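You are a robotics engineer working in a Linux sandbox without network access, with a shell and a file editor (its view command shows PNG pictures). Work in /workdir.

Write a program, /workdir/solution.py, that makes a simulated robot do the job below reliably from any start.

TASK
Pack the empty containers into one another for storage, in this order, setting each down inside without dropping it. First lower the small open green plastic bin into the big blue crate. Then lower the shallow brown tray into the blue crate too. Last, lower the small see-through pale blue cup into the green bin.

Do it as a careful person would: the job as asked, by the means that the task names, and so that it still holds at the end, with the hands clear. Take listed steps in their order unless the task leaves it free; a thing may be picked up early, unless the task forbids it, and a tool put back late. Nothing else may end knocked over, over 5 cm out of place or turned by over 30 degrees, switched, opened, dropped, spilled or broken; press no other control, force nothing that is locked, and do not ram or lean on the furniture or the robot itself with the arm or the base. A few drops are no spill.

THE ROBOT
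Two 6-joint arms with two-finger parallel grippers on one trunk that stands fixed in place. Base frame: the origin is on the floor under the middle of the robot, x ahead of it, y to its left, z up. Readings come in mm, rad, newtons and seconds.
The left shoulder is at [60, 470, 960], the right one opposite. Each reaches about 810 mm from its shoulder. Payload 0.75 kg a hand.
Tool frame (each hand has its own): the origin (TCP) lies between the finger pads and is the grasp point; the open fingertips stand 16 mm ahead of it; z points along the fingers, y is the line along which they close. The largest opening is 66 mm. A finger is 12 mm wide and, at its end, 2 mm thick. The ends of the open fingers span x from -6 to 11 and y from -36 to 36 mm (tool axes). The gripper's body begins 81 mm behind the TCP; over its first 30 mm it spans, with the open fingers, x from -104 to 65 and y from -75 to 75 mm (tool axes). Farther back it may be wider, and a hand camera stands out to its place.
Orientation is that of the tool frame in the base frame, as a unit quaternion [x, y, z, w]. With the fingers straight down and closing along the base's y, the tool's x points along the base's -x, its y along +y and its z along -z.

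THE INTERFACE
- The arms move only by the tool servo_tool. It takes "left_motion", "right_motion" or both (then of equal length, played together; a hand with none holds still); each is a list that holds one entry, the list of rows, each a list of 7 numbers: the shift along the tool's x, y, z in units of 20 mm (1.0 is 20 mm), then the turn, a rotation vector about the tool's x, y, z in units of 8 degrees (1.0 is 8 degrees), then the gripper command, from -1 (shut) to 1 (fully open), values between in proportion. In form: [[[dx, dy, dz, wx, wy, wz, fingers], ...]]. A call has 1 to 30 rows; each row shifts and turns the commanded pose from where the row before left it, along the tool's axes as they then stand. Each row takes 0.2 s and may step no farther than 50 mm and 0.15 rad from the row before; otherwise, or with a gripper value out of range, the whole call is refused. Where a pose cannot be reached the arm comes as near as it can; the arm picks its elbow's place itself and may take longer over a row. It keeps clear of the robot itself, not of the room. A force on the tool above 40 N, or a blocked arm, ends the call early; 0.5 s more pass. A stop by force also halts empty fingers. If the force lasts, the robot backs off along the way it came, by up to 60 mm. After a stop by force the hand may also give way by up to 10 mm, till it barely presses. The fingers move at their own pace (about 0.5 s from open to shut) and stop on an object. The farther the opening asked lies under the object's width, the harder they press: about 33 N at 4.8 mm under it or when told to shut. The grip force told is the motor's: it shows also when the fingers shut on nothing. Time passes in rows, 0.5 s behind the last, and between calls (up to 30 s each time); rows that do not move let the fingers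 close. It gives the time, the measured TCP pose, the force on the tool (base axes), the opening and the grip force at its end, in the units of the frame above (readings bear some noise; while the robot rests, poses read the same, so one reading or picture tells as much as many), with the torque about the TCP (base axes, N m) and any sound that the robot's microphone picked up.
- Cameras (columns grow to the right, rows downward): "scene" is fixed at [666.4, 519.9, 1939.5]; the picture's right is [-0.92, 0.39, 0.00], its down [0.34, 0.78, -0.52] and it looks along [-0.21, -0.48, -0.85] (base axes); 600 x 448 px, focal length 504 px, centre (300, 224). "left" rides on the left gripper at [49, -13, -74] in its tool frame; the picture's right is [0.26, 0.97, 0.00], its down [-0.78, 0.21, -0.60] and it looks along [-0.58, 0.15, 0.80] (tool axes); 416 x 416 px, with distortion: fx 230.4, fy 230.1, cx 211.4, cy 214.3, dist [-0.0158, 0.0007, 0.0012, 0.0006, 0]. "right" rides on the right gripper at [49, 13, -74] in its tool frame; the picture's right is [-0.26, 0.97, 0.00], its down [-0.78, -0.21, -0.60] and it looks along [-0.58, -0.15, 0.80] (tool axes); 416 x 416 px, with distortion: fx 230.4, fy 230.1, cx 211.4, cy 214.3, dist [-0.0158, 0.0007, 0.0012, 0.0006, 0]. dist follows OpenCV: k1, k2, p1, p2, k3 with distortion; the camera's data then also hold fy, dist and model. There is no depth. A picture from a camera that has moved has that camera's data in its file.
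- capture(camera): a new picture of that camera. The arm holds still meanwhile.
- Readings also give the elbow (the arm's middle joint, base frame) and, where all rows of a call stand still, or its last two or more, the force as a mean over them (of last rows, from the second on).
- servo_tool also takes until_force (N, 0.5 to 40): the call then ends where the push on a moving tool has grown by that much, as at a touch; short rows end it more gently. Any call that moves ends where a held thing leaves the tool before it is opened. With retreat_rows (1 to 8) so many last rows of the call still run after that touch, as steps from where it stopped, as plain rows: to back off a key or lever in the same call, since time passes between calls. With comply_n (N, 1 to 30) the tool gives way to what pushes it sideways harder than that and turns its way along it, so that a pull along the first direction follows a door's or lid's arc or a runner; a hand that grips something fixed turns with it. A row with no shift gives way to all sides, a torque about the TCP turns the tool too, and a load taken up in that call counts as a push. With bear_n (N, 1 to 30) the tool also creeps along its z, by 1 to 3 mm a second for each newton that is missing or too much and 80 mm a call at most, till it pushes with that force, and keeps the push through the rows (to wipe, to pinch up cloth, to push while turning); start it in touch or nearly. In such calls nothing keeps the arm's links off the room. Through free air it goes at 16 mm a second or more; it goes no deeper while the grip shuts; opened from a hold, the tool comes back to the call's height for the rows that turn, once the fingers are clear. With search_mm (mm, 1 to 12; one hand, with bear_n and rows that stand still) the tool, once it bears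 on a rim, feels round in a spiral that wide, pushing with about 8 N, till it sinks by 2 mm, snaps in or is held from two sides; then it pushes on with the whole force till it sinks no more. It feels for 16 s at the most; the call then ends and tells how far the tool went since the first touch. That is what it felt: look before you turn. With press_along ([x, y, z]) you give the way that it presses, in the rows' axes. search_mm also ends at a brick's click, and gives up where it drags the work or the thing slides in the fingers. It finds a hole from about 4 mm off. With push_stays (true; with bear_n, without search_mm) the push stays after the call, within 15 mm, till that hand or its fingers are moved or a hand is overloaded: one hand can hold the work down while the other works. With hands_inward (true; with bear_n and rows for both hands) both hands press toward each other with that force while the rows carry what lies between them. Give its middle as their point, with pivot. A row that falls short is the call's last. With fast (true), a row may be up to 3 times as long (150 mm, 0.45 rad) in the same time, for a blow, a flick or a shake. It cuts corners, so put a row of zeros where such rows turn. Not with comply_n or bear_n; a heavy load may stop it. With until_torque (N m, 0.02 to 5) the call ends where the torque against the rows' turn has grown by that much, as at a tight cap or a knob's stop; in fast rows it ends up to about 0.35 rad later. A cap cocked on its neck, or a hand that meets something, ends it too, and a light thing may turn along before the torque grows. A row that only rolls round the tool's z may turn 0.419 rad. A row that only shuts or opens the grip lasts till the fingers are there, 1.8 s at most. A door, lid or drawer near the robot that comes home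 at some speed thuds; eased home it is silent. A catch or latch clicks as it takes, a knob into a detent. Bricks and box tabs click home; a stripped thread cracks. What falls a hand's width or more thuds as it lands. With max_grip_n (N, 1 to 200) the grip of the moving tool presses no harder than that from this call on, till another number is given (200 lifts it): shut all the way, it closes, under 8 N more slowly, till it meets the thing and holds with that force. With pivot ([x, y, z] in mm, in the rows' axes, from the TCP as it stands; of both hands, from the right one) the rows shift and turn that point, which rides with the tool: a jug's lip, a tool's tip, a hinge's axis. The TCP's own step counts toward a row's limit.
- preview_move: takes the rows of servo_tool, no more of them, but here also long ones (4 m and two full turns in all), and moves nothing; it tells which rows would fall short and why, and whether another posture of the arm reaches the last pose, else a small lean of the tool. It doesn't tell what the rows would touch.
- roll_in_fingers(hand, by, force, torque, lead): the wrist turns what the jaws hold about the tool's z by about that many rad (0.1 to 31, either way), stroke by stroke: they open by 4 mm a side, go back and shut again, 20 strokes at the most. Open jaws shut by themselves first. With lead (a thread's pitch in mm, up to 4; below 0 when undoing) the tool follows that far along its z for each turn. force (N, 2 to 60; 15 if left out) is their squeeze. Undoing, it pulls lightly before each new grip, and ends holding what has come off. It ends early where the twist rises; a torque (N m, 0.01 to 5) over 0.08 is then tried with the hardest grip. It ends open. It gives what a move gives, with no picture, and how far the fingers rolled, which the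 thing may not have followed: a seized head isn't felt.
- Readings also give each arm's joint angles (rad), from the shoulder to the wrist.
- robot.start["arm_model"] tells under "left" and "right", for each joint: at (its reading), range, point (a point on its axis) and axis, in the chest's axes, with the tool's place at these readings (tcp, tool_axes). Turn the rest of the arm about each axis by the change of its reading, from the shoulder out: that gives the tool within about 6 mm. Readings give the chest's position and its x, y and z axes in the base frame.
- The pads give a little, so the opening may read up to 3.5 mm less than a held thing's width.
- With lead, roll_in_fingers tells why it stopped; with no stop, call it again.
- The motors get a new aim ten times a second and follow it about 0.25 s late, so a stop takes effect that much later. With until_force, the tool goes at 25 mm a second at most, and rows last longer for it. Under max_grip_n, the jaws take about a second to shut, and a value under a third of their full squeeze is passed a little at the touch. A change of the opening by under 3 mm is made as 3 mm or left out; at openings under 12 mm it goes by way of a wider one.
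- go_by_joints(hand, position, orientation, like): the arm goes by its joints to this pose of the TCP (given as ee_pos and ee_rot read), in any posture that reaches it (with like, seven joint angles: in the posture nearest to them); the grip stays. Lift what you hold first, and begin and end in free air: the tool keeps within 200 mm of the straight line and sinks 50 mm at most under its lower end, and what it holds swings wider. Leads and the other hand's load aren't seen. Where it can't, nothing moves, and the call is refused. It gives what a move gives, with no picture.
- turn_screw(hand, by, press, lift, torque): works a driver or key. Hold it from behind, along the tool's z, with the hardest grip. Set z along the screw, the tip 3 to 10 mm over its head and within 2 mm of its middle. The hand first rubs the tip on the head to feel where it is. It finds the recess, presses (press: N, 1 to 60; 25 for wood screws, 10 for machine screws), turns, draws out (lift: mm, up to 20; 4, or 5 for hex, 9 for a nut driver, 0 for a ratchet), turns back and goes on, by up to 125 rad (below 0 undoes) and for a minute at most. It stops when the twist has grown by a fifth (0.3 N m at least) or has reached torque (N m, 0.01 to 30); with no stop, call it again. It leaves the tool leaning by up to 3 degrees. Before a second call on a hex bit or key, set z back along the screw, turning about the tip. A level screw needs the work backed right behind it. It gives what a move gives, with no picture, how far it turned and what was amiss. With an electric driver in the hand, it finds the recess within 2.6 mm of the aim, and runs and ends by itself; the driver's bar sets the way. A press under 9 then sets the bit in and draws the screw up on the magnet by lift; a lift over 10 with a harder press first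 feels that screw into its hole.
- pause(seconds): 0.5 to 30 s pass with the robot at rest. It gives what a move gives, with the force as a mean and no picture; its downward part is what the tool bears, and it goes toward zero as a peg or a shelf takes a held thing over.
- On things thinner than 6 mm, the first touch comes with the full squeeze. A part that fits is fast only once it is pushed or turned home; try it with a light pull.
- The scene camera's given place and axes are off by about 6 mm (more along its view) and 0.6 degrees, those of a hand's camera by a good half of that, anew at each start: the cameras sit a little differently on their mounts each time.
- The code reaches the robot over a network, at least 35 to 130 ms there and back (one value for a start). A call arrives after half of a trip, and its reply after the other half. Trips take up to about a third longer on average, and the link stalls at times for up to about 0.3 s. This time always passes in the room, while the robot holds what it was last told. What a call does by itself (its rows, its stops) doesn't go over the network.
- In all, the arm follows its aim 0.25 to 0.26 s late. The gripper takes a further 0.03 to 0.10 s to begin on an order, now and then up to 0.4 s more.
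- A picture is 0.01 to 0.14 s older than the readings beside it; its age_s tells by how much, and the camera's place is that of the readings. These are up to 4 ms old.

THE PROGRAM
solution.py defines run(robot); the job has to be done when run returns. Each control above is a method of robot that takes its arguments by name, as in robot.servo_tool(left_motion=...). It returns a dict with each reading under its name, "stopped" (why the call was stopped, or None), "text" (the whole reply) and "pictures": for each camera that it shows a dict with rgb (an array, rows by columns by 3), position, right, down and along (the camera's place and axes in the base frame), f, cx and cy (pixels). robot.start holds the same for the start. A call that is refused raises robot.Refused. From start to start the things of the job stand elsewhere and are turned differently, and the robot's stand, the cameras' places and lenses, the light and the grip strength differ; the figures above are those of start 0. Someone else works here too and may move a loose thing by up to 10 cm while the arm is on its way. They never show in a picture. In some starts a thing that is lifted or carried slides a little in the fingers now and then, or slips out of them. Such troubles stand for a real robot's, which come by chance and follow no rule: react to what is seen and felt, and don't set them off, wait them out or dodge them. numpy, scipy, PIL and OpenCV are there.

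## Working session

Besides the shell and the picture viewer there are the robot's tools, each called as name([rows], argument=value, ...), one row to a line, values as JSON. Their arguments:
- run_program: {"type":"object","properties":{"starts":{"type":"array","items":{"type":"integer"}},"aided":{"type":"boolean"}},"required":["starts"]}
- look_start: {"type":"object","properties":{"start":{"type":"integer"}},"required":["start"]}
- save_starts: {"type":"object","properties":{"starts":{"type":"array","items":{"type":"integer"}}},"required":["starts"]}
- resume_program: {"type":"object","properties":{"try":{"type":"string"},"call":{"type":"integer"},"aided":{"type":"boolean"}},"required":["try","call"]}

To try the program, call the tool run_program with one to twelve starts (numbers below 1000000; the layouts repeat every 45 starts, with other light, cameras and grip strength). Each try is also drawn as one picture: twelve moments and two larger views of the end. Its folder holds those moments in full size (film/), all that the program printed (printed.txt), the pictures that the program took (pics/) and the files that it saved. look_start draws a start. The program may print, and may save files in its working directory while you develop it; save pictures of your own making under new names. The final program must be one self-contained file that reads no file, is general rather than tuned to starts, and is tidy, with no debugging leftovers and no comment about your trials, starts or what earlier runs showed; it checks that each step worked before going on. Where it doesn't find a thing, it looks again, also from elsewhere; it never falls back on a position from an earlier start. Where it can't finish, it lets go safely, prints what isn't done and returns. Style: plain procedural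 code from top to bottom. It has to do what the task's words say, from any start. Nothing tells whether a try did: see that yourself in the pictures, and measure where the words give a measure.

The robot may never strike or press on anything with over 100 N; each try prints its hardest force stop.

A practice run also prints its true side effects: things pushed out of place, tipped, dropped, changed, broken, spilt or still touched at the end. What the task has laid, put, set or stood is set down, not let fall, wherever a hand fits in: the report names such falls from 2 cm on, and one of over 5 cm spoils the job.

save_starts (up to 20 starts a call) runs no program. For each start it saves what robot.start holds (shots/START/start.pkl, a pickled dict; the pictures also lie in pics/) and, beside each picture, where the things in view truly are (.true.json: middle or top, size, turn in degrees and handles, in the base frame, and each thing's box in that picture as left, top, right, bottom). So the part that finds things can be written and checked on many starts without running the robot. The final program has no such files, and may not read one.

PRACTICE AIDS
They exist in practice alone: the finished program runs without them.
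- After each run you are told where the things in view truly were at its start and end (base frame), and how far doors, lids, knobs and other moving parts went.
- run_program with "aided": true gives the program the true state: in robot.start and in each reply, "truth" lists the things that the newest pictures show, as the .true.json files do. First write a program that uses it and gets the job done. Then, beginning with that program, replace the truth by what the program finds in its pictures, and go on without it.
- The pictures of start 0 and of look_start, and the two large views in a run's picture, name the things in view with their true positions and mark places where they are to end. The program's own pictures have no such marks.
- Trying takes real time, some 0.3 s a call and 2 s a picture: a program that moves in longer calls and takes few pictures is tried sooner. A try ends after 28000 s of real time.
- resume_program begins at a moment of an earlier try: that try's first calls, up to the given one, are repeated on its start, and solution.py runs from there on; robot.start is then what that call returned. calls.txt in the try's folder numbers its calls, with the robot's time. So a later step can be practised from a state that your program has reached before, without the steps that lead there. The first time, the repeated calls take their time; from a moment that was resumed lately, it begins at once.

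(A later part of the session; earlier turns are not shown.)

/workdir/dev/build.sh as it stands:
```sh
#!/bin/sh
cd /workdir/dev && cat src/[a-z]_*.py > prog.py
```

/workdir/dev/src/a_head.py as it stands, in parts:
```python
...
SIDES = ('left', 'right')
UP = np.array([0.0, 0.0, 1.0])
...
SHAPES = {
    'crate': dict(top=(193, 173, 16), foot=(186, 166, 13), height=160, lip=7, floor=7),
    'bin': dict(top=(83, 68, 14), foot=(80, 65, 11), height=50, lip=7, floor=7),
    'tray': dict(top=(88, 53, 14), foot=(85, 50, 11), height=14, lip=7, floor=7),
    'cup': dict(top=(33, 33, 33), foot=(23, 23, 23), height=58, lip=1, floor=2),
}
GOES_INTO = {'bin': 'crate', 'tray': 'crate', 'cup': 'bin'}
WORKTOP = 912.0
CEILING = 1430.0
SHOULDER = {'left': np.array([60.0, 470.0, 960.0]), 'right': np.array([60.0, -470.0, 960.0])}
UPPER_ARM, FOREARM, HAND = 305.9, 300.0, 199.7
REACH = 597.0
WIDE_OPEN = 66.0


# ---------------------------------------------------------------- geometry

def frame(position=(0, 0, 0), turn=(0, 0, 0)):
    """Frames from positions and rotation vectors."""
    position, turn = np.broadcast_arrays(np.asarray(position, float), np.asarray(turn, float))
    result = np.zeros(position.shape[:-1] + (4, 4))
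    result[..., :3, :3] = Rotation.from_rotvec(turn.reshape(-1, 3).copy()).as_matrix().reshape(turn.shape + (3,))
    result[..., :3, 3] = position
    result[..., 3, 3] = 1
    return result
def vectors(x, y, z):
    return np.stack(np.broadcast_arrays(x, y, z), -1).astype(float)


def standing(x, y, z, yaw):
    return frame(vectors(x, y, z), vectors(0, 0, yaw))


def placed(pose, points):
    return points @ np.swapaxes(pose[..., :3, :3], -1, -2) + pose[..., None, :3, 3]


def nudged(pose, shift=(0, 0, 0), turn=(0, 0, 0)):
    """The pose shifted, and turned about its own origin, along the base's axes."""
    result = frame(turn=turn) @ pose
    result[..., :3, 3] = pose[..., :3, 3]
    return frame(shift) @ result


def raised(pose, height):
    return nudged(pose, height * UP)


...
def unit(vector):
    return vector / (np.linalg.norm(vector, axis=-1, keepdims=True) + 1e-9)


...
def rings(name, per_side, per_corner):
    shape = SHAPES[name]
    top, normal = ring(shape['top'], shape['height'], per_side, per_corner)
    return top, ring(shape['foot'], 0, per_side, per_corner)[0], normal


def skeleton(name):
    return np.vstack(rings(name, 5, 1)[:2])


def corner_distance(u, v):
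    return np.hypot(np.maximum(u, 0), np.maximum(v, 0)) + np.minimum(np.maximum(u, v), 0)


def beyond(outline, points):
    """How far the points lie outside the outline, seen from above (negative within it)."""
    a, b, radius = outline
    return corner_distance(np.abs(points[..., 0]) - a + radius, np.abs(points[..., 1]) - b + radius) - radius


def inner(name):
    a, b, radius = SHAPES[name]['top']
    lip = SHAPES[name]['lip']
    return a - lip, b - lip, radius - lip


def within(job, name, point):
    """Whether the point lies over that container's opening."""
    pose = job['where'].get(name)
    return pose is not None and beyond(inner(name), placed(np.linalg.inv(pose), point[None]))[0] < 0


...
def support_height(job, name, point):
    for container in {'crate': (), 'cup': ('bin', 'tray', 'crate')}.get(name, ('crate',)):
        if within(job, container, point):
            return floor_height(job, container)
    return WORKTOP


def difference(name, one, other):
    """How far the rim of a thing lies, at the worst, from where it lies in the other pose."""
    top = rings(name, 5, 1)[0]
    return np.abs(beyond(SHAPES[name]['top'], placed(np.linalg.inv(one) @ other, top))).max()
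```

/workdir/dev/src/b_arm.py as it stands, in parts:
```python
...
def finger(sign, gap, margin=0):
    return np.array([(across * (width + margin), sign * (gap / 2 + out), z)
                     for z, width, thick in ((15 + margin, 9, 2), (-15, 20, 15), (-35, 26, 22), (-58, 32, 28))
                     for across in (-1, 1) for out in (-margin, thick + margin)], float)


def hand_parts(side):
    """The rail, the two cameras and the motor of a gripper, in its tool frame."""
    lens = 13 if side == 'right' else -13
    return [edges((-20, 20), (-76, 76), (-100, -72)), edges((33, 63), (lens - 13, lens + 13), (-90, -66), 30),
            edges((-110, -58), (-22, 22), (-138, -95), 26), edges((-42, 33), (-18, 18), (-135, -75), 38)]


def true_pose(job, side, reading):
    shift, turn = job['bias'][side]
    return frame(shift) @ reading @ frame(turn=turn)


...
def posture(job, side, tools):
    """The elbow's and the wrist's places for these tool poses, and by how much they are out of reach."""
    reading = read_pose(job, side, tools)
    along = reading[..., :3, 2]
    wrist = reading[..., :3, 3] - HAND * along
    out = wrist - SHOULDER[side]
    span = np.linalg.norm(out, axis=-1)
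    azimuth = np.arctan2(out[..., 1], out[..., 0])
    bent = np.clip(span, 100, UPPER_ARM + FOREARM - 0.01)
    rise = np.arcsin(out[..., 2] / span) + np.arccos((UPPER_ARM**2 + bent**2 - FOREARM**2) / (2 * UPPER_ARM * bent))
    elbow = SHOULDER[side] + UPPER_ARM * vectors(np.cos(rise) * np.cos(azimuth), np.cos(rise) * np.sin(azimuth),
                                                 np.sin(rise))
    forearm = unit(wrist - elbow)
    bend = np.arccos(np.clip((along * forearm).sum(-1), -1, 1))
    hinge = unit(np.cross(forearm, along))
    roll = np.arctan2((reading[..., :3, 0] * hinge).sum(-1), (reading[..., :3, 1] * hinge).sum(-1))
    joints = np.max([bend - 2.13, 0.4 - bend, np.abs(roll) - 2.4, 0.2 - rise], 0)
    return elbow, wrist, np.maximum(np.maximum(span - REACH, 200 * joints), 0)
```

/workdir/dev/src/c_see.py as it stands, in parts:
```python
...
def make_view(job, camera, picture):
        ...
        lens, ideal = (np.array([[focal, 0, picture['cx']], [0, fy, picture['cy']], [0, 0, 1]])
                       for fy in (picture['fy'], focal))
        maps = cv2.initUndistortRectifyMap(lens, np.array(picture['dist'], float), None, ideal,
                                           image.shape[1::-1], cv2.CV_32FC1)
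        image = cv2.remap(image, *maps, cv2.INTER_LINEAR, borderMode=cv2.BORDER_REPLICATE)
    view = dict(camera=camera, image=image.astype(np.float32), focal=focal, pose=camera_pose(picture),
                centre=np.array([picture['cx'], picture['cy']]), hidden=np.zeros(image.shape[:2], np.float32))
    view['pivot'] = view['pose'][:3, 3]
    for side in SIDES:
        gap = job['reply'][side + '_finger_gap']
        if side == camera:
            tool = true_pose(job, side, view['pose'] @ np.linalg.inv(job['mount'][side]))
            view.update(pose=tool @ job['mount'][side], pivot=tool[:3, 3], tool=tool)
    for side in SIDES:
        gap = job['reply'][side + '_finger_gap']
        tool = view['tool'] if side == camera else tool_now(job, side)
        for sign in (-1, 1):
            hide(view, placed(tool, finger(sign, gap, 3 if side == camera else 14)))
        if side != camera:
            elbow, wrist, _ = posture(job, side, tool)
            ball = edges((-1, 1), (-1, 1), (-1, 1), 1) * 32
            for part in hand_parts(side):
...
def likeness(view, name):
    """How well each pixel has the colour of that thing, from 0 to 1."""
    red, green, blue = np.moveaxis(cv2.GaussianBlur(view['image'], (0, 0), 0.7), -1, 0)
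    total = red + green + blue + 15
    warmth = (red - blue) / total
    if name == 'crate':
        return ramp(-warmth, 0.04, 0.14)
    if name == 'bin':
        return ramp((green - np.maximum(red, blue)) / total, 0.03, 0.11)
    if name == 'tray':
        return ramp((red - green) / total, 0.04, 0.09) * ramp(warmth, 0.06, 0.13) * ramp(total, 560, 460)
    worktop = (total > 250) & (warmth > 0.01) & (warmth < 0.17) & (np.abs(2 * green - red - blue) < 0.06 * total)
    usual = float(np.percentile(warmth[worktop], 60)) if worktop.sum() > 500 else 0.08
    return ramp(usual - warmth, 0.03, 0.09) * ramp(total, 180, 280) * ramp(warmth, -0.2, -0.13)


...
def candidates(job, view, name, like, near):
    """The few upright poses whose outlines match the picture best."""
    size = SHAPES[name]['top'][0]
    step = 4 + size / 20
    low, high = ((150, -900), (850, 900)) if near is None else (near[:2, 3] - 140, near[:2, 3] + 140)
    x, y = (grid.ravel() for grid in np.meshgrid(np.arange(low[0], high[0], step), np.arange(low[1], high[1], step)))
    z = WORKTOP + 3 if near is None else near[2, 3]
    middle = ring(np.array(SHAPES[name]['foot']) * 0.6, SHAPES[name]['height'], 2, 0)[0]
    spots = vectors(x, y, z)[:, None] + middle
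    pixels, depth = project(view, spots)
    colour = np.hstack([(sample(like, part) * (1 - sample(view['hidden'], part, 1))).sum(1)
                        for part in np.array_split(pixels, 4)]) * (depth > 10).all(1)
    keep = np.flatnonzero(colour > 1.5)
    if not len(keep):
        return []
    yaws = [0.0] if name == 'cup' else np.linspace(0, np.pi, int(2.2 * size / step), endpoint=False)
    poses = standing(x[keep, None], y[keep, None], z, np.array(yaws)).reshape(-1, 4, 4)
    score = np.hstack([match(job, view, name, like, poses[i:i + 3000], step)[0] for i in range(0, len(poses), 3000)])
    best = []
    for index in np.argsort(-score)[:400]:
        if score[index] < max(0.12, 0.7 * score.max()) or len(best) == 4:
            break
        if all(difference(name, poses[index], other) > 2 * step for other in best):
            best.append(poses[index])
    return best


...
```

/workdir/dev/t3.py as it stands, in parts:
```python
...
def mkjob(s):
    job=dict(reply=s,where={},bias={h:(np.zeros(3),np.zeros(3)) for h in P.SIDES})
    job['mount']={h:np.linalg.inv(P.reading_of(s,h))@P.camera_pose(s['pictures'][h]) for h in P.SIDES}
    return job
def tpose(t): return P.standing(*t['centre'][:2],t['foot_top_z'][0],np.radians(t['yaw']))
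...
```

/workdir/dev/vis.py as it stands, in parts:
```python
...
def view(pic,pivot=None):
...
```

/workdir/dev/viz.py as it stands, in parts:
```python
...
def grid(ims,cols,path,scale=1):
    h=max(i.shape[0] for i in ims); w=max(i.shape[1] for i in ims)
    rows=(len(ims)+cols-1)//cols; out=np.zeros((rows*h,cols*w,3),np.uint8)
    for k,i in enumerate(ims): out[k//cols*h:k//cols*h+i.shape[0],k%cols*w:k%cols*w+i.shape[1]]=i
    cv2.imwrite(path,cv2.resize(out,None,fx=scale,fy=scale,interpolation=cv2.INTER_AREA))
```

```bash
cd /workdir/dev/src && python - <<'EOF'
import re
s=open('b_arm.py').read()
s=s.replace('''"""The elbow's and the wrist's places for these tool poses, and by how much they are out of reach."""''','''"""The elbow's and the wrist's places for these tool poses, and the reach that is left (negative if none)."""''')
s=s.replace('''    joints = np.max([bend - 2.13, 0.4 - bend, np.abs(roll) - 2.4, 0.2 - rise], 0)
    return elbow, wrist, np.maximum(np.maximum(span - REACH, 200 * joints), 0)
''','''    joints = np.min([2.13 - bend, bend - 0.4, 2.4 - np.abs(roll), rise - 0.2], 0)
    return elbow, wrist, np.minimum(REACH - span, 200 * joints)


def leaning(position, heading, tilt):
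    """Tool poses that close across the heading, with the fingers tilted from straight down toward it."""
    return standing(*np.moveaxis(position, -1, 0), heading) @ frame(turn=vectors(0, np.pi - tilt, 0))


def arm_points(job, side, tools, gap):
    """Points on the fingers (the first 32), the gripper and the forearm, the radius round each, and the reach left."""
    elbow, wrist, slack = posture(job, side, tools)
    hand = np.vstack([finger(-1, gap), finger(1, gap), *hand_parts(side)])
    neck = vectors(0, 0, np.array([-150, -175, -200]))
    share = np.linspace(0.08, 0.8, 10)
    forearm = wrist[..., None, :] + share[:, None] * (elbow - wrist)[..., None, :]
    points = np.concatenate([placed(tools, np.vstack([hand, neck])), forearm], -2)
    return points, np.r_[np.zeros(len(hand)), [36] * 3, np.where(share < 0.5, 30, 20)], slack
''')
open('b_arm.py','w').write(s)
s=open('c_see.py').read()
s=s.replace('''    for side in SIDES:
        gap = job['reply'][side + '_finger_gap']
        if side == camera:
            tool = true_pose(job, side, view['pose'] @ np.linalg.inv(job['mount'][side]))
            view.update(pose=tool @ job['mount'][side], pivot=tool[:3, 3], tool=tool)
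''','''    if camera == 'scene':
        view['pose'] = job.get('scene', view['pose'])
    else:
        view['reading'] = view['pose'] @ np.linalg.inv(job['mount'][camera])
        view['tool'] = true_pose(job, camera, view['reading'])
        view.update(pose=view['tool'] @ job['mount'][camera], pivot=view['tool'][:3, 3])
''')
s=s.replace("/ total, 0.03, 0.11)","/ total, 0.02, 0.08)").replace("((150, -900), (850, 900))","((300, -900), (850, 900))")
open('c_see.py','w').write(s)
EOF
cat > d_plan.py <<'EOF'


# ---------------------------------------------------------------- choosing grasps, places and ways

def obstacles(job, name, point):
    """The other things as (name, pose, hollow); a container round that point counts as hollow."""
    larger = {'cup': ('crate', 'bin', 'tray')}.get(name, ('crate',))
    return [(other, pose, other in larger and within(job, other, point))
            for other, pose in job['where'].items() if other != name]


def clearance(points, things, radius=0):
    """The least distance from each set of points to these things."""
    least = np.full(points.shape[:-2], 200.0)
    for name, pose, hollow in things:
        local = placed(np.linalg.inv(pose), points)
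        aside = -beyond(inner(name), local) if hollow else beyond(SHAPES[name]['top'], local)
        least = np.minimum(least, (corner_distance(aside, local[..., 2] - SHAPES[name]['height']) - radius).min(-1))
    return least


def shortfall(value, wish):
    """A cost that begins where the value falls under the wish, and is steep once it is negative."""
    return np.maximum(wish - value, 0) ** 2 / wish + 5 * np.maximum(-value, 0)


def pose_cost(job, side, tools, gap, things):
    points, radius, slack = arm_points(job, side, tools, gap)
    slack = np.minimum(slack, posture(job, side, raised(tools, STRAIGHT))[2])
    return shortfall(clearance(points, things, radius), 32) + 0.2 * shortfall(slack, 25) + 5 * np.maximum(-slack, 0)


def all_grasps(name):
    """Tool poses that pinch a wall, in the thing's frame, and a cost for tilt and for being off the wall's middle."""
    a, b, _ = SHAPES[name]['top']
    walls = 24 if name == 'cup' else 4
    wall, hand, offset, tilt = (grid.ravel() for grid in np.meshgrid(
        np.arange(walls), (-1, 1), [0] if name == 'cup' else np.linspace(-1, 1, 7), np.radians(np.arange(0, 46, 5))))
    out, half = np.where(wall % 2, b, a), np.where(wall % 2, a, b)
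    offset = offset * np.maximum(half - 38, 0)
    pinch = PINCH[name]
    contact = vectors(out - pinch['inset'], offset, SHAPES[name]['height'] - pinch['depth'])
    tools = nudged(leaning(contact, hand * np.pi / 2, tilt), turn=(0, pinch['lean'], 0)) @ frame(-pinch['pad'] * UP)
    tools = standing(0, 0, 0, wall * 2 * np.pi / walls) @ tools
    return tools, 0.06 * np.abs(offset) + 0.1 * np.degrees(tilt) + 0.5 * np.maximum(np.degrees(tilt) - 32, 0)


def pick_costs(job, side, name, grasps):
    """The cost of taking the thing by each grasp where it stands."""
    pose = job['where'][name]
    tools = pose @ grasps
    points, radius, _ = arm_points(job, side, tools, PINCH[name]['opening'])
    cost = pose_cost(job, side, tools, PINCH[name]['opening'], obstacles(job, name, pose[:3, 3]))
    cost += 2 * shortfall(clearance(points[:, 32:], [(name, pose, False)], radius[32:]), 12)
    if not within(job, 'crate', pose[:3, 3]):
        # Other things may stand close by on the worktop, so the hand should overhang toward the robot only.
        out = np.minimum(beyond(SHAPES[name]['top'], placed(np.linalg.inv(pose), points)),
                         points[..., 0] - pose[0, 3] + 60) + radius
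        height = points[..., 2] - radius - WORKTOP
        overhang = np.maximum(np.minimum(out - 10, 110 - height), np.minimum(out - 80, 230 - height))
        cost += 0.2 * np.maximum(overhang.max(-1), 0)
    return cost


def place_options(job, side, name, grasps, grasp_costs, count=150):
    """Cheap ways to set the thing into its container, as (cost, index of the grasp, the thing's pose)."""
    random = np.random.default_rng(0)
    container = job['where'][GOES_INTO[name]]
    things = obstacles(job, name, container[:3, 3] if name == 'cup' else None)
    room = np.r_[np.array(inner(GOES_INTO[name])[:2]) - SHAPES[name]['top'][1], np.pi]
    outline = skeleton(name)

    def goals(spots):
        return container @ standing(spots[:, 0], spots[:, 1], SHAPES[GOES_INTO[name]]['floor'], spots[:, 2])

    def first_cost(index, spots):
        poses = goals(spots)
        return grasp_costs[index] + 1.5 * shortfall(clearance(placed(poses, outline), things), PINCH[name]['margin'])

    def cost(index, spots):
        return first_cost(index, spots) + pose_cost(job, side, goals(spots) @ grasps[index], RELEASE, things)

    index = random.choice(np.flatnonzero(grasp_costs <= grasp_costs.min() + 25), 24000)
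    spots = random.uniform(-room, room, (len(index), 3))
    slack = posture(job, side, goals(spots) @ grasps[index])[2]
    keep = np.argsort(-np.minimum(slack, 0), kind='stable')[:6000]
    keep = keep[np.argsort(first_cost(index[keep], spots[keep]) - 2 * np.minimum(slack[keep], 0))[:1500]]
    index, spots = index[keep], spots[keep]
    costs = cost(index, spots)
    for round_ in range(24):
        keep = np.argsort(costs)[:max(count, int(600 * 0.85**round_))]
        index, spots, costs = index[keep], spots[keep], costs[keep]
        tried = spots + random.normal(size=spots.shape) * (15, 15, 0.2) * 0.92**round_
        tried_costs = cost(index, tried)
        better = tried_costs < costs
        spots[better], costs[better] = tried[better], tried_costs[better]
    return costs, index, goals(spots)


def options(job, name):
    """Ways to pack the thing with either arm (or as it is held), cheapest first."""
    found = []
    for side in SIDES:
        if job['held'] and job['held']['name'] == name:
            if side != job['held']['side']:
                continue
            grasps, costs = job['held']['grasp'][None], np.zeros(1)
        else:
            grasps, costs = all_grasps(name)
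            costs = costs + pick_costs(job, side, name, grasps)
        if costs.min() < TOO_COSTLY:
            found += [dict(cost=cost, side=side, grasp=grasps[index], goal=goal)
                      for cost, index, goal in zip(*place_options(job, side, name, grasps, costs))]
    return sorted(found, key=lambda option: option['cost'])[:150]


def choose(job, name):
    """The best way to pack the thing; the bin has to leave room for the tray."""
    found = options(job, name)
    if found and name == 'bin' and 'tray' in job['where'] and not packed(job, 'tray'):
        later = options(dict(job, where={key: job['where'][key] for key in ('crate', 'tray')}), 'tray')
        if later:
            costs = np.array([option['cost'] for option in later])
            trays = placed(np.array([option['goal'] for option in later]), skeleton('tray'))
            hands = np.array([arm_points(job, option['side'], option['goal'] @ option['grasp'], RELEASE)[0]
                              for option in later])
            for option in found:
                standing_bin = [('bin', option['goal'], False)]
                option['later'] = np.min(costs + 1.5 * shortfall(clearance(trays, standing_bin), 35)
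                                         + shortfall(clearance(hands, standing_bin), 25))
    return min(found, key=lambda option: option['cost'] + option.get('later', 0), default=None)


def lowest(job, side, tools, load):
    """The height of the lowest point of the hand and its load."""
    return placed(tools, np.vstack([finger(1, WIDE_OPEN), finger(-1, WIDE_OPEN), *hand_parts(side), load]))[..., 2].min(-1)


def safe_height(job):
    return job['where']['crate'][2, 3] + SHAPES['crate']['height'] + 35


def way_up(job, side, tool, gap, load, things, straight):
    """Poses that lead from here to above the crate's rim: straight up first, then leaning as the reach demands."""
    random = np.random.default_rng(0)
    way = [tool, raised(tool, straight)]
    while lowest(job, side, way[-1], load) < safe_height(job) and len(way) < 24:
        aside = np.vstack([np.zeros(4), random.uniform(-1, 1, (300, 4)) * random.uniform(0, 1, (300, 1))])
        tools = nudged(np.tile(way[-1], (len(aside), 1, 1)), vectors(*(22 * aside[:, :2].T), 20),
                       vectors(*(0.14 * aside[:, 2:].T), 0))
        points, radius, slack = arm_points(job, side, tools, gap)
        cost = 3 * np.linalg.norm(aside, axis=1) + shortfall(slack, 14) + shortfall(clearance(points, things, radius), 25)
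        if len(load):
            cost += shortfall(clearance(placed(tools, load), things), 25)
        way.append(tools[cost.argmin()])
    return way


def way_across(job, side, start, end, load):
    """Poses that swing the tool round its shoulder from one high pose to another, above the crate's rim."""
    def coordinates(tool):
        out = tool[:3, 3] - SHOULDER[side]
        azimuth = np.arctan2(out[1], out[0])
        axes = standing(0, 0, 0, -azimuth) @ tool
        tilt = unit(np.cross(-UP, axes[:3, 2])) * np.arccos(np.clip(-axes[2, 2], -1, 1))
        across = (frame(turn=-tilt) @ axes)[:3, 1]
        return np.r_[np.hypot(*out[:2]), azimuth, tool[2, 3], np.arctan2(-across[0], across[1]), tilt]

    def pose(radius, azimuth, z, heading, *tilt):
        tool = nudged(leaning(vectors(radius, 0, z), heading, 0), turn=tilt)
        return standing(*SHOULDER[side][:2], 0, azimuth) @ tool

    first, last = coordinates(start), coordinates(end)
    count = int(np.ceil(np.abs((last - first) * (1, 450, 1, 200, 200, 200, 200)).max() / 25))
    way = []
    for share in np.linspace(0, 1, count + 1)[1:-1]:
        values = first + share * (last - first)
        values[2] += max(safe_height(job) - lowest(job, side, pose(*values), load), 0)
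        for _ in range(3):
            values[0] -= np.clip(np.linalg.norm(posture(job, side, pose(*values))[1] - SHOULDER[side]) - REACH + 8, 0, 40)
        way.append(pose(*values))
    return way + [end]
EOF
python - <<'EOF'
s=open('/workdir/dev/src/a_head.py').read()
s=s.replace('''WIDE_OPEN = 66.0
''','''WIDE_OPEN = 66.0

# A pinch meets the wall at this inset and depth from the rim, this far ahead of the TCP, leaning with the wall.
PINCH = {
    'bin': dict(inset=4, depth=16, pad=2, lean=0.0, opening=40, margin=35),
    'tray': dict(inset=4, depth=3, pad=10, lean=0.0, opening=32, margin=35),
    'cup': dict(inset=2, depth=12, pad=6, lean=0.16, opening=36, margin=25),
}
RELEASE = 20.0
STRAIGHT = 35.0
TOO_COSTLY = 150.0
''')
s=s.replace("return np.vstack(rings(name, 5, 1)[:2])","return np.vstack(rings(name, 8, 1)[:2])")
s=s.replace('''def difference(''','''def packed(job, name):
    pose = job['where'].get(name)
    return pose is not None and within(job, GOES_INTO[name], pose[:3, 3])


def difference(''')
open('/workdir/dev/src/a_head.py','w').write(s)
s=open('/workdir/dev/src/d_plan.py').read()
s=s.replace('''def obstacles(job, name, point):
    """The other things as (name, pose, hollow); a container round that point counts as hollow."""
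    larger = {'cup': ('crate', 'bin', 'tray')}.get(name, ('crate',))
    return [(other, pose, other in larger and within(job, other, point))
''','''def obstacles(job, name, point):
    """The other things as (name, pose, hollow); a container round that point counts as hollow."""
    return [(other, pose, other in MAY_HOLD[name] and within(job, other, point))
''').replace("container[:3, 3] if name == 'cup' else None","container[:3, 3]")
open('/workdir/dev/src/d_plan.py','w').write(s)
s=open('/workdir/dev/src/a_head.py').read()
s=s.replace("{'crate': (), 'cup': ('bin', 'tray', 'crate')}.get(name, ('crate',))","MAY_HOLD[name]").replace("WORKTOP = 912.0","MAY_HOLD = {'crate': (), 'bin': ('crate',), 'tray': ('crate',), 'cup': ('bin', 'tray', 'crate')}\nWORKTOP = 912.0")
open('/workdir/dev/src/a_head.py','w').write(s)
EOF
cd ..; ./build.sh; cat > t6.py <<'EOF'
from t3 import *
import sys
E=np.zeros((0,3))
def desc(job,n,o):
    side=o['side']; g=o['grasp']; out=[]
    for pose in (job['where'][n],o['goal']):
        tool=pose@g; th=P.obstacles(job,n,pose[:3,3]); pts,rad,sl=P.arm_points(job,side,tool,20)
        load=P.placed(np.linalg.inv(g),P.skeleton(n))
        way=np.array(P.way_up(job,side,tool,20,load,th,P.STRAIGHT)); pts2,rad,sl2=P.arm_points(job,side,way,20)
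        out.append((P.clearance(pts,th,rad),P.clearance(P.placed(pose,P.skeleton(n)),th),min(P.clearance(pts2,th,rad).min(),P.clearance(P.placed(way,load),th).min()),sl2.min(),way))
    ac=np.array(P.way_across(job,side,out[0][4][-1],out[1][4][-1],load)); allp=np.r_[out[0][4],ac,out[1][4]]
    e,w,sl=P.posture(job,side,allp)
    return f"{n[0]}{side[0].upper()} c{o['cost']:3.0f} th{np.degrees(np.arccos(-g[2,2])):3.0f} pk{min(out[0][0],99):3.0f}/{min(out[0][2],99):3.0f} pl{out[1][0]:3.0f}/{out[1][1]:3.0f}/{out[1][2]:3.0f} sl{sl.min():3.0f} w{w[:,2].max():5.0f} t{np.degrees(np.arccos(-allp[:,2,2].max())):3.0f}"
if __name__=='__main__':
  for i in map(int,sys.argv[1:]):
    s,T=load(i); job=mkjob(s); job['held']=None; job['where']={n:tpose(T[n]) for n in P.SHAPES if n in T}
    if 'cup' not in T: job['where']['cup']=P.standing(600,job['where']['crate'][1,3]-330,910,0)
    t0=time.time(); out=f'{i:2d}'
    for n in('bin','tray','cup'):
        o=P.choose(job,n)
        if o is None: out+=' | none'; continue
        out+=' | '+desc(job,n,o); job['where'][n]=o['goal']
    print(out,f'{time.time()-t0:.0f}s',flush=True)
EOF
export OMP_NUM_THREADS=1; python t6.py $(seq 0 17) > o1.txt & python t6.py $(seq 18 34) > o2.txt; wait; cat o1.txt o2.txt
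```

```text
 0 | bR c  6 th 25 pk 47/ 17 pl 35/ 39/ 35 sl 13 w 1342 t 36 | tL c 28 th 10 pk 99/ 99 pl 11/ 22/ 10 sl  0 w 1334 t 34 | cR c  9 th 31 pk 83/ 83 pl 28/ 23/ 23 sl  9 w 1331 t 47 1s
 1 | bR c  6 th 25 pk 99/ 66 pl 30/ 37/ 26 sl 12 w 1349 t 40 | tL c  9 th 25 pk 49/ 16 pl 21/ 33/ 21 sl 11 w 1329 t 42 | cR c  8 th 31 pk 99/ 99 pl 25/ 29/ 23 sl 12 w 1339 t 45 1s
 2 | bR c 73 th 30 pk 30/ 30 pl  0/ 31/  0 sl -4 w 1370 t 48 | tL c 14 th 10 pk 24/ 24 pl 21/ 22/ 21 sl 13 w 1337 t 25 | cR c 20 th 36 pk 28/ 28 pl 16/ 31/ 16 sl  1 w 1325 t 54 1s
 3 | bR c  3 th 30 pk 99/ 85 pl 36/ 45/ 36 sl 12 w 1334 t 42 | tL c 11 th 20 pk 99/ 62 pl 25/ 31/ 25 sl 13 w 1319 t 36 | cR c  6 th 31 pk 38/ 38 pl 29/ 25/ 25 sl 13 w 1347 t 43 1s
 4 | bR c 65 th 35 pk 69/ 69 pl  1/ 24/  1 sl  1 w 1328 t 62 | tL c 19 th 20 pk 99/ 66 pl 11/ 30/ 11 sl 12 w 1339 t 27 | cR c 22 th 36 pk 30/ 30 pl 16/ 27/ 16 sl  0 w 1304 t 56 1s
 5 | bR c  4 th 15 pk 57/ 57 pl 27/ 33/ 24 sl 12 w 1354 t 31 | tL c  6 th  0 pk 55/  0 pl 45/ 38/ 38 sl 11 w 1365 t 16 | cR c  6 th 31 pk 49/ 49 pl 29/ 26/ 26 sl 12 w 1342 t 44 1s
 6 | bR c 14 th 25 pk 46/ 46 pl 19/ 32/ 19 sl  5 w 1342 t 51 | tL c  6 th  0 pk 99/ 40 pl 42/ 37/ 37 sl 12 w 1342 t 10 | cR c 12 th 31 pk 30/ 30 pl 23/ 31/ 23 sl  6 w 1341 t 47 1s
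 7 | bR c  8 th 30 pk 99/ 47 pl 34/ 38/ 25 sl 13 w 1342 t 44 | tL c 28 th  0 pk 56/ 56 pl 22/ 11/ 11 sl 12 w 1367 t 31 | cR c 13 th 31 pk 35/ 35 pl 23/ 24/ 23 sl  7 w 1329 t 49 1s
 8 | bR c  5 th  5 pk 19/ 19 pl 46/ 42/ 38 sl 13 w 1360 t 16 | tL c 24 th 25 pk 99/ 46 pl 19/ 21/ 18 sl  5 w 1344 t 51 | cR c  3 th 14 pk 36/ 36 pl 33/ 26/ 26 sl 12 w 1366 t 29 1s
 9 | bR c  6 th 25 pk 99/ 94 pl 30/ 41/ 27 sl 13 w 1342 t 40 | tL c  5 th 15 pk 47/ 41 pl 22/ 32/ 22 sl 12 w 1348 t 31 | cR c  8 th 31 pk 99/ 99 pl 28/ 28/ 24 sl 11 w 1344 t 47 1s
10 | bR c  1 th  0 pk 94/ 42 pl 34/ 40/ 30 sl 12 w 1364 t 18 | tL c  6 th  0 pk 99/ 28 pl 32/ 39/ 32 sl 13 w 1342 t 11 | cR c  1 th  9 pk 64/ 64 pl 30/ 28/ 28 sl 12 w 1371 t 24 1s
11 | bR c 22 th 30 pk 10/ 10 pl 29/ 34/ 25 sl 12 w 1334 t 43 | tL c  1 th  0 pk 68/ 52 pl 33/ 32/ 32 sl 14 w 1336 t  3 | cR c  9 th 31 pk 37/ 37 pl 25/ 31/ 23 sl 12 w 1346 t 47 1s
12 | bR c 10 th 35 pk 99/ 27 pl 21/ 41/ 21 sl 12 w 1324 t 50 | tL c  6 th 10 pk 62/ 62 pl 24/ 28/ 24 sl 12 w 1357 t 25 | cR c 14 th 31 pk 66/ 66 pl 20/ 21/ 20 sl  9 w 1345 t 48 1s
13 | bR c  3 th 20 pk 89/ 45 pl 31/ 38/ 28 sl 12 w 1349 t 35 | tL c  4 th 15 pk 28/ 17 pl 30/ 31/ 29 sl 12 w 1345 t 25 | cR c  6 th 27 pk 99/ 99 pl 28/ 25/ 25 sl 13 w 1355 t 41 1s
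14 | bR c 61 th 25 pk 70/ 70 pl -1/ 22/ -1 sl -0 w 1345 t 47 | tL c  4 th  0 pk 81/ 81 pl 28/ 27/ 25 sl 12 w 1333 t 11 | cR c 14 th 31 pk 36/ 36 pl 21/ 30/ 21 sl  3 w 1319 t 50 1s
15 | bR c  6 th  0 pk 42/ 42 pl 40/ 36/ 25 sl  8 w 1372 t 18 | tL c  3 th  5 pk 82/ 59 pl 32/ 34/ 24 sl 13 w 1357 t 25 | cR c  2 th  9 pk 35/ 35 pl 31/ 28/ 28 sl 12 w 1364 t 23 1s
16 | bR c  6 th  0 pk 31/ 19 pl 33/ 36/ 28 sl 12 w 1391 t 18 | tL c 20 th 25 pk 39/ 39 pl 18/ 29/ 18 sl  4 w 1312 t 44 | cR c  3 th 10 pk 77/ 77 pl 28/ 32/ 28 sl 12 w 1354 t 28 1s
17 | bR c  4 th 25 pk 99/ 60 pl 29/ 38/ 26 sl 12 w 1342 t 40 | tL c  4 th 15 pk 67/ 13 pl 30/ 35/ 26 sl 12 w 1359 t 31 | cR c  7 th 31 pk 99/ 99 pl 28/ 26/ 26 sl 12 w 1347 t 47 1s
18 | bR c 71 th 30 pk 59/ 59 pl  2/ 19/  2 sl -3 w 1334 t 53 | tL c  2 th  0 pk 29/ 14 pl 32/ 33/ 26 sl 13 w 1351 t 18 | cR c 21 th 36 pk 99/ 99 pl 14/ 25/ 14 sl  3 w 1324 t 56 1s
19 | bR c  3 th 25 pk 85/ 49 pl 41/ 35/ 25 sl 13 w 1360 t 40 | tL c  2 th 20 pk 62/ 40 pl 31/ 35/ 28 sl 11 w 1344 t 34 | cR c  1 th  9 pk 76/ 76 pl 33/ 25/ 25 sl 12 w 1369 t 23 1s
20 | bR c 12 th 15 pk 46/ 46 pl 23/ 39/ 19 sl  8 w 1354 t 32 | tL c 12 th  0 pk 99/ 42 pl 26/ 25/ 23 sl  8 w 1353 t  9 | cR c  7 th 31 pk 99/ 99 pl 27/ 27/ 27 sl 12 w 1344 t 47 1s
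21 | bR c 14 th 25 pk 24/ 24 pl 30/ 45/ 28 sl 12 w 1343 t 40 | tL c  5 th  5 pk 24/ 24 pl 26/ 29/ 26 sl 13 w 1330 t 17 | cR c  9 th 31 pk 99/ 99 pl 26/ 24/ 24 sl 12 w 1347 t 47 1s
22 | bR c  5 th 30 pk 99/ 43 pl 29/ 43/ 25 sl 12 w 1337 t 43 | tL c  3 th 15 pk 34/ 25 pl 27/ 32/ 25 sl 12 w 1348 t 31 | cR c  8 th 31 pk 61/ 61 pl 28/ 26/ 25 sl 12 w 1347 t 46 1s
23 | bR c  2 th 15 pk 99/ 68 pl 44/ 41/ 27 sl 12 w 1379 t 34 | tR c104 th 30 pk -4/ -4 pl 26/ 37/ 26 sl -4 w 1305 t 45 | cR c  1 th  9 pk 92/ 92 pl 33/ 27/ 27 sl 11 w 1369 t 17 2s
24 | bR c 10 th 15 pk 29/ 22 pl 31/ 52/ 31 sl 12 w 1354 t 33 | tL c  3 th  0 pk 99/ 17 pl 28/ 30/ 25 sl 11 w 1385 t 20 | cR c  6 th 27 pk 40/ 40 pl 30/ 24/ 24 sl 12 w 1355 t 40 1s
25 | bR c  5 th 20 pk 47/ 47 pl 27/ 36/ 24 sl 12 w 1349 t 37 | tL c  3 th 15 pk 36/ 33 pl 29/ 33/ 24 sl 12 w 1350 t 30 | cR c  7 th 31 pk 80/ 80 pl 27/ 28/ 25 sl 13 w 1342 t 45 1s
26 | bR c  5 th 25 pk 99/ 62 pl 28/ 37/ 25 sl 12 w 1342 t 40 | tL c  1 th  5 pk 31/ 31 pl 34/ 40/ 34 sl 13 w 1336 t  5 | cR c  8 th 31 pk 34/ 34 pl 28/ 27/ 25 sl 12 w 1342 t 47 1s
27 | bR c 10 th 25 pk 99/ 68 pl 25/ 32/ 22 sl  9 w 1351 t 41 | tL c  1 th  5 pk 33/ 33 pl 33/ 37/ 32 sl 12 w 1343 t 21 | cR c 11 th 31 pk 68/ 68 pl 23/ 31/ 23 sl  9 w 1347 t 48 1s
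28 | bR c 17 th 25 pk 74/ 74 pl 19/ 29/ 16 sl  2 w 1342 t 47 | tL c  8 th  0 pk 55/ 47 pl 33/ 29/ 24 sl 11 w 1377 t 21 | cR c 13 th 31 pk 93/ 93 pl 21/ 31/ 21 sl  5 w 1337 t 49 1s
29 | bR c  6 th 30 pk 99/ 64 pl 29/ 43/ 28 sl 12 w 1335 t 44 | tL c  0 th  0 pk 40/ 40 pl 31/ 40/ 29 sl 13 w 1331 t 16 | cR c 12 th 31 pk 30/ 17 pl 28/ 26/ 24 sl 11 w 1335 t 47 1s
30 | bR c 20 th 15 pk 35/ 35 pl 20/ 31/ 16 sl -0 w 1393 t 37 | tL c 13 th  0 pk 99/ 65 pl 28/ 24/ 22 sl 12 w 1391 t 29 | cR c  8 th 31 pk 55/ 55 pl 27/ 27/ 26 sl 12 w 1347 t 47 1s
31 | bR c  4 th 25 pk 96/ 96 pl 36/ 57/ 36 sl 12 w 1342 t 36 | tL c 25 th 15 pk 99/ 56 pl 12/ 29/ 12 sl  2 w 1323 t 40 | cR c 10 th 31 pk 41/ 41 pl 27/ 25/ 25 sl 12 w 1338 t 45 1s
32 | bR c  4 th 30 pk 99/ 78 pl 35/ 38/ 33 sl 12 w 1367 t 42 | tL c 14 th  5 pk 55/ 55 pl 21/ 25/ 14 sl  2 w 1335 t 31 | cR c  1 th  9 pk 99/ 99 pl 34/ 25/ 25 sl 13 w 1366 t 22 1s
33 | bR c  3 th 20 pk 31/ 31 pl 36/ 39/ 32 sl 13 w 1349 t 34 | tL c 13 th 25 pk 67/ 67 pl 17/ 33/ 17 sl  7 w 1310 t 48 | cR c  5 th 27 pk 99/ 99 pl 30/ 28/ 28 sl 12 w 1351 t 40 1s
34 | bR c  3 th 20 pk 99/ 57 pl 35/ 39/ 31 sl 12 w 1350 t 35 | tL c  4 th 25 pk 36/  4 pl 29/ 35/ 29 sl 12 w 1340 t 25 | cR c  5 th 22 pk 86/ 86 pl 30/ 28/ 28 sl 13 w 1362 t 37 1s
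```

```bash
cd /workdir/dev/src && python - <<'EOF'
s=open('d_plan.py').read()
s=s.replace('''    points, radius, slack = arm_points(job, side, tools, gap)
    slack = np.minimum(slack, posture(job, side, raised(tools, STRAIGHT))[2])
    return shortfall(clearance(points, things, radius), 32) + 0.2 * shortfall(slack, 25) + 5 * np.maximum(-slack, 0)
''','''    points, radius, slack = arm_points(job, side, tools, gap)
    return shortfall(clearance(points, things, radius), 32) + 0.25 * shortfall(slack, 35) + 5 * np.maximum(-slack, 0)
''')
s=s.replace('''def way_up(job, side, tool, gap, load, things, straight):
    """Poses that lead from here to above the crate's rim: straight up first, then leaning as the reach demands."""
    random = np.random.default_rng(0)
    way = [tool, raised(tool, straight)]
    while lowest(job, side, way[-1], load) < safe_height(job) and len(way) < 24:
        aside = np.vstack([np.zeros(4), random.uniform(-1, 1, (300, 4)) * random.uniform(0, 1, (300, 1))])
        tools = nudged(np.tile(way[-1], (len(aside), 1, 1)), vectors(*(22 * aside[:, :2].T), 20),
                       vectors(*(0.14 * aside[:, 2:].T), 0))
        points, radius, slack = arm_points(job, side, tools, gap)
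        cost = 3 * np.linalg.norm(aside, axis=1) + shortfall(slack, 14) + shortfall(clearance(points, things, radius), 25)
''','''def in_reach(job, side, tool):
    """The pose, drawn toward the shoulder by as much as the arm falls short of it."""
    for _ in range(3):
        out = posture(job, side, tool)[1] - SHOULDER[side]
        tool = nudged(tool, -unit(out * (1, 1, 0)) * np.clip(np.linalg.norm(out) - REACH, 0, 40))
    return tool


def way_up(job, side, tool, gap, load, things):
    """Poses that lead from here to above the crate's rim: straight up first, then leaning as the reach demands."""
    random = np.random.default_rng(0)
    way = [tool, in_reach(job, side, raised(tool, STRAIGHT))]
    while len(way) < 24:
        rise = min(safe_height(job) - lowest(job, side, way[-1], load), 20)
        if rise < 3:
            break
        aside = np.vstack([np.zeros(4), random.uniform(-1, 1, (400, 4)) * random.uniform(0, 1, (400, 1))])
        tools = nudged(np.tile(way[-1], (len(aside), 1, 1)), vectors(*(22 * aside[:, :2].T), rise),
                       vectors(*(0.14 * aside[:, 2:].T), 0))
        points, radius, slack = arm_points(job, side, tools, gap)
        cost = 3 * np.linalg.norm(aside, axis=1) + shortfall(slack, 14) + shortfall(clearance(points, things, radius), 28)
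        cost += shortfall(CEILING - (points[..., 2] + radius).max(-1), 50)
        cost += 0.1 * (safe_height(job) - lowest(job, side, tools, load))
''')
s=s.replace('''        for _ in range(3):
            values[0] -= np.clip(np.linalg.norm(posture(job, side, pose(*values))[1] - SHOULDER[side]) - REACH + 8, 0, 40)
        way.append(pose(*values))
''','''        way.append(in_reach(job, side, pose(*values)))
''').replace("['height'] + 35","['height'] + 30")
open('d_plan.py','w').write(s)
s=open('a_head.py').read()
s=s.replace("REACH = 597.0","REACH = 599.0")
open('a_head.py','w').write(s)
EOF
cd ..; ./build.sh; sed -i 's/,th,P.STRAIGHT)/,th)/' t6.py
export OMP_NUM_THREADS=1; python t6.py 0 2 4 5 7 8 11 14 > o1.txt & python t6.py 16 18 23 24 28 30 31 32 > o2.txt; wait; cat o1.txt o2.txt
```

```text
 0 | bR c  3 th 30 pk 31/ 17 pl 33/ 49/ 33 sl 12 w 1314 t 35 | tL c 21 th 10 pk 99/ 99 pl 14/ 24/ 13 sl -0 w 1324 t 37 | cR c  8 th 31 pk 83/ 83 pl 28/ 23/ 23 sl  6 w 1318 t 45 2s
 2 | bR c 40 th 30 pk 99/ 76 pl  5/ 25/ -2 sl -0 w 1316 t 52 | tL c 11 th 10 pk 24/ 24 pl 22/ 25/ 22 sl 11 w 1322 t 19 | cR c 20 th 36 pk 28/ 28 pl 16/ 26/ 16 sl -0 w 1309 t 56 1s
 4 | bR c 53 th 25 pk 69/ 69 pl  3/ 26/ -6 sl -1 w 1323 t 48 | tL c 19 th 10 pk 83/ 66 pl 11/ 28/ 11 sl 12 w 1331 t 23 | cR c 20 th 36 pk 30/ 30 pl 16/ 28/ 16 sl  0 w 1289 t 55 1s
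 5 | bR c  7 th  5 pk 63/ 63 pl 28/ 35/ 23 sl -0 w 1339 t 25 | tL c  6 th  0 pk 55/  0 pl 33/ 36/ 33 sl  6 w 1354 t 12 | cR c  6 th 31 pk 49/ 49 pl 29/ 27/ 27 sl 12 w 1326 t 43 1s
 7 | bR c  4 th 20 pk 93/ 47 pl 37/ 34/ 26 sl 13 w 1328 t 35 | tL c 16 th  0 pk 72/ 72 pl 20/ 20/ 20 sl 10 w 1341 t 16 | cR c 11 th 31 pk 35/ 35 pl 23/ 22/ 22 sl 13 w 1310 t 45 1s
 8 | bR c  4 th 25 pk 42/ 42 pl 35/ 43/ 35 sl 12 w 1321 t 25 | tL c 22 th 25 pk 99/ 46 pl 13/ 30/ 13 sl  1 w 1333 t 45 | cR c  3 th 14 pk 36/ 36 pl 33/ 29/ 29 sl 12 w 1347 t 28 1s
11 | bR c 13 th 25 pk 15/ 15 pl 28/ 36/ 27 sl 12 w 1321 t 35 | tL c  1 th  0 pk 58/ 52 pl 37/ 32/ 32 sl 13 w 1326 t  3 | cR c 10 th 31 pk 37/ 37 pl 25/ 24/ 24 sl  5 w 1326 t 44 2s
14 | bR c 29 th 30 pk 71/ 71 pl 14/ 29/ 13 sl -0 w 1323 t 49 | tL c  3 th  0 pk 81/ 81 pl 34/ 29/ 23 sl 12 w 1326 t 18 | cR c 16 th 31 pk 54/ 54 pl 21/ 31/ 16 sl -0 w 1307 t 50 1s
16 | bR c  3 th 15 pk 27/ 19 pl 33/ 41/ 33 sl 13 w 1334 t 24 | tL c 18 th 20 pk 39/ 39 pl 18/ 28/ 18 sl  4 w 1312 t 39 | cR c  3 th 10 pk 77/ 77 pl 28/ 24/ 24 sl  9 w 1340 t 28 2s
18 | bR c 36 th 30 pk 68/ 68 pl  8/ 23/  3 sl -0 w 1313 t 56 | tL c  7 th  0 pk 29/ 14 pl 24/ 26/ 24 sl 12 w 1326 t 13 | cR c 21 th 36 pk 99/ 99 pl 16/ 31/ 16 sl -0 w 1307 t 56 1s
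23 | bR c  1 th 10 pk 99/ 68 pl 38/ 36/ 23 sl 12 w 1353 t 22 | tR c 67 th 25 pk -3/ -3 pl 29/ 35/ 29 sl -0 w 1297 t 41 | cR c  1 th  9 pk 92/ 92 pl 41/ 26/ 26 sl 11 w 1350 t 16 2s
24 | bR c 10 th  5 pk 31/ 22 pl 26/ 38/ 25 sl  7 w 1341 t 23 | tL c  1 th  0 pk 99/ 17 pl 34/ 36/ 30 sl 12 w 1338 t  8 | cR c  6 th 27 pk 40/ 40 pl 32/ 25/ 25 sl 13 w 1334 t 41 1s
28 | bR c 16 th 20 pk 73/ 73 pl 20/ 34/ 13 sl -0 w 1328 t 43 | tL c 10 th  0 pk 47/ 47 pl 27/ 25/ 22 sl -0 w 1364 t 68 | cR c 11 th 31 pk 93/ 93 pl 24/ 30/ 24 sl -0 w 1320 t 48 1s
30 | bR c 19 th 15 pk 31/ 31 pl 22/ 33/ 16 sl -0 w 1335 t 31 | tL c  3 th 10 pk 68/ 65 pl 27/ 37/ 27 sl  9 w 1324 t 24 | cR c  9 th 31 pk 64/ 64 pl 26/ 28/ 26 sl  4 w 1327 t 45 1s
31 | bR c  3 th 25 pk 99/ 99 pl 34/ 44/ 34 sl 13 w 1323 t 33 | tL c 30 th 25 pk 99/ 56 pl 16/ 21/ 16 sl  6 w 1309 t 45 | cR c 10 th 31 pk 36/ 36 pl 25/ 23/ 23 sl 12 w 1318 t 43 1s
32 | bR c  3 th 25 pk 99/ 78 pl 43/ 54/ 43 sl 12 w 1326 t 31 | tL c 22 th 10 pk 99/ 80 pl 16/ 20/ 11 sl  2 w 1323 t 28 | cR c  5 th 22 pk 99/ 99 pl 31/ 24/ 24 sl 13 w 1341 t 37 1s
```

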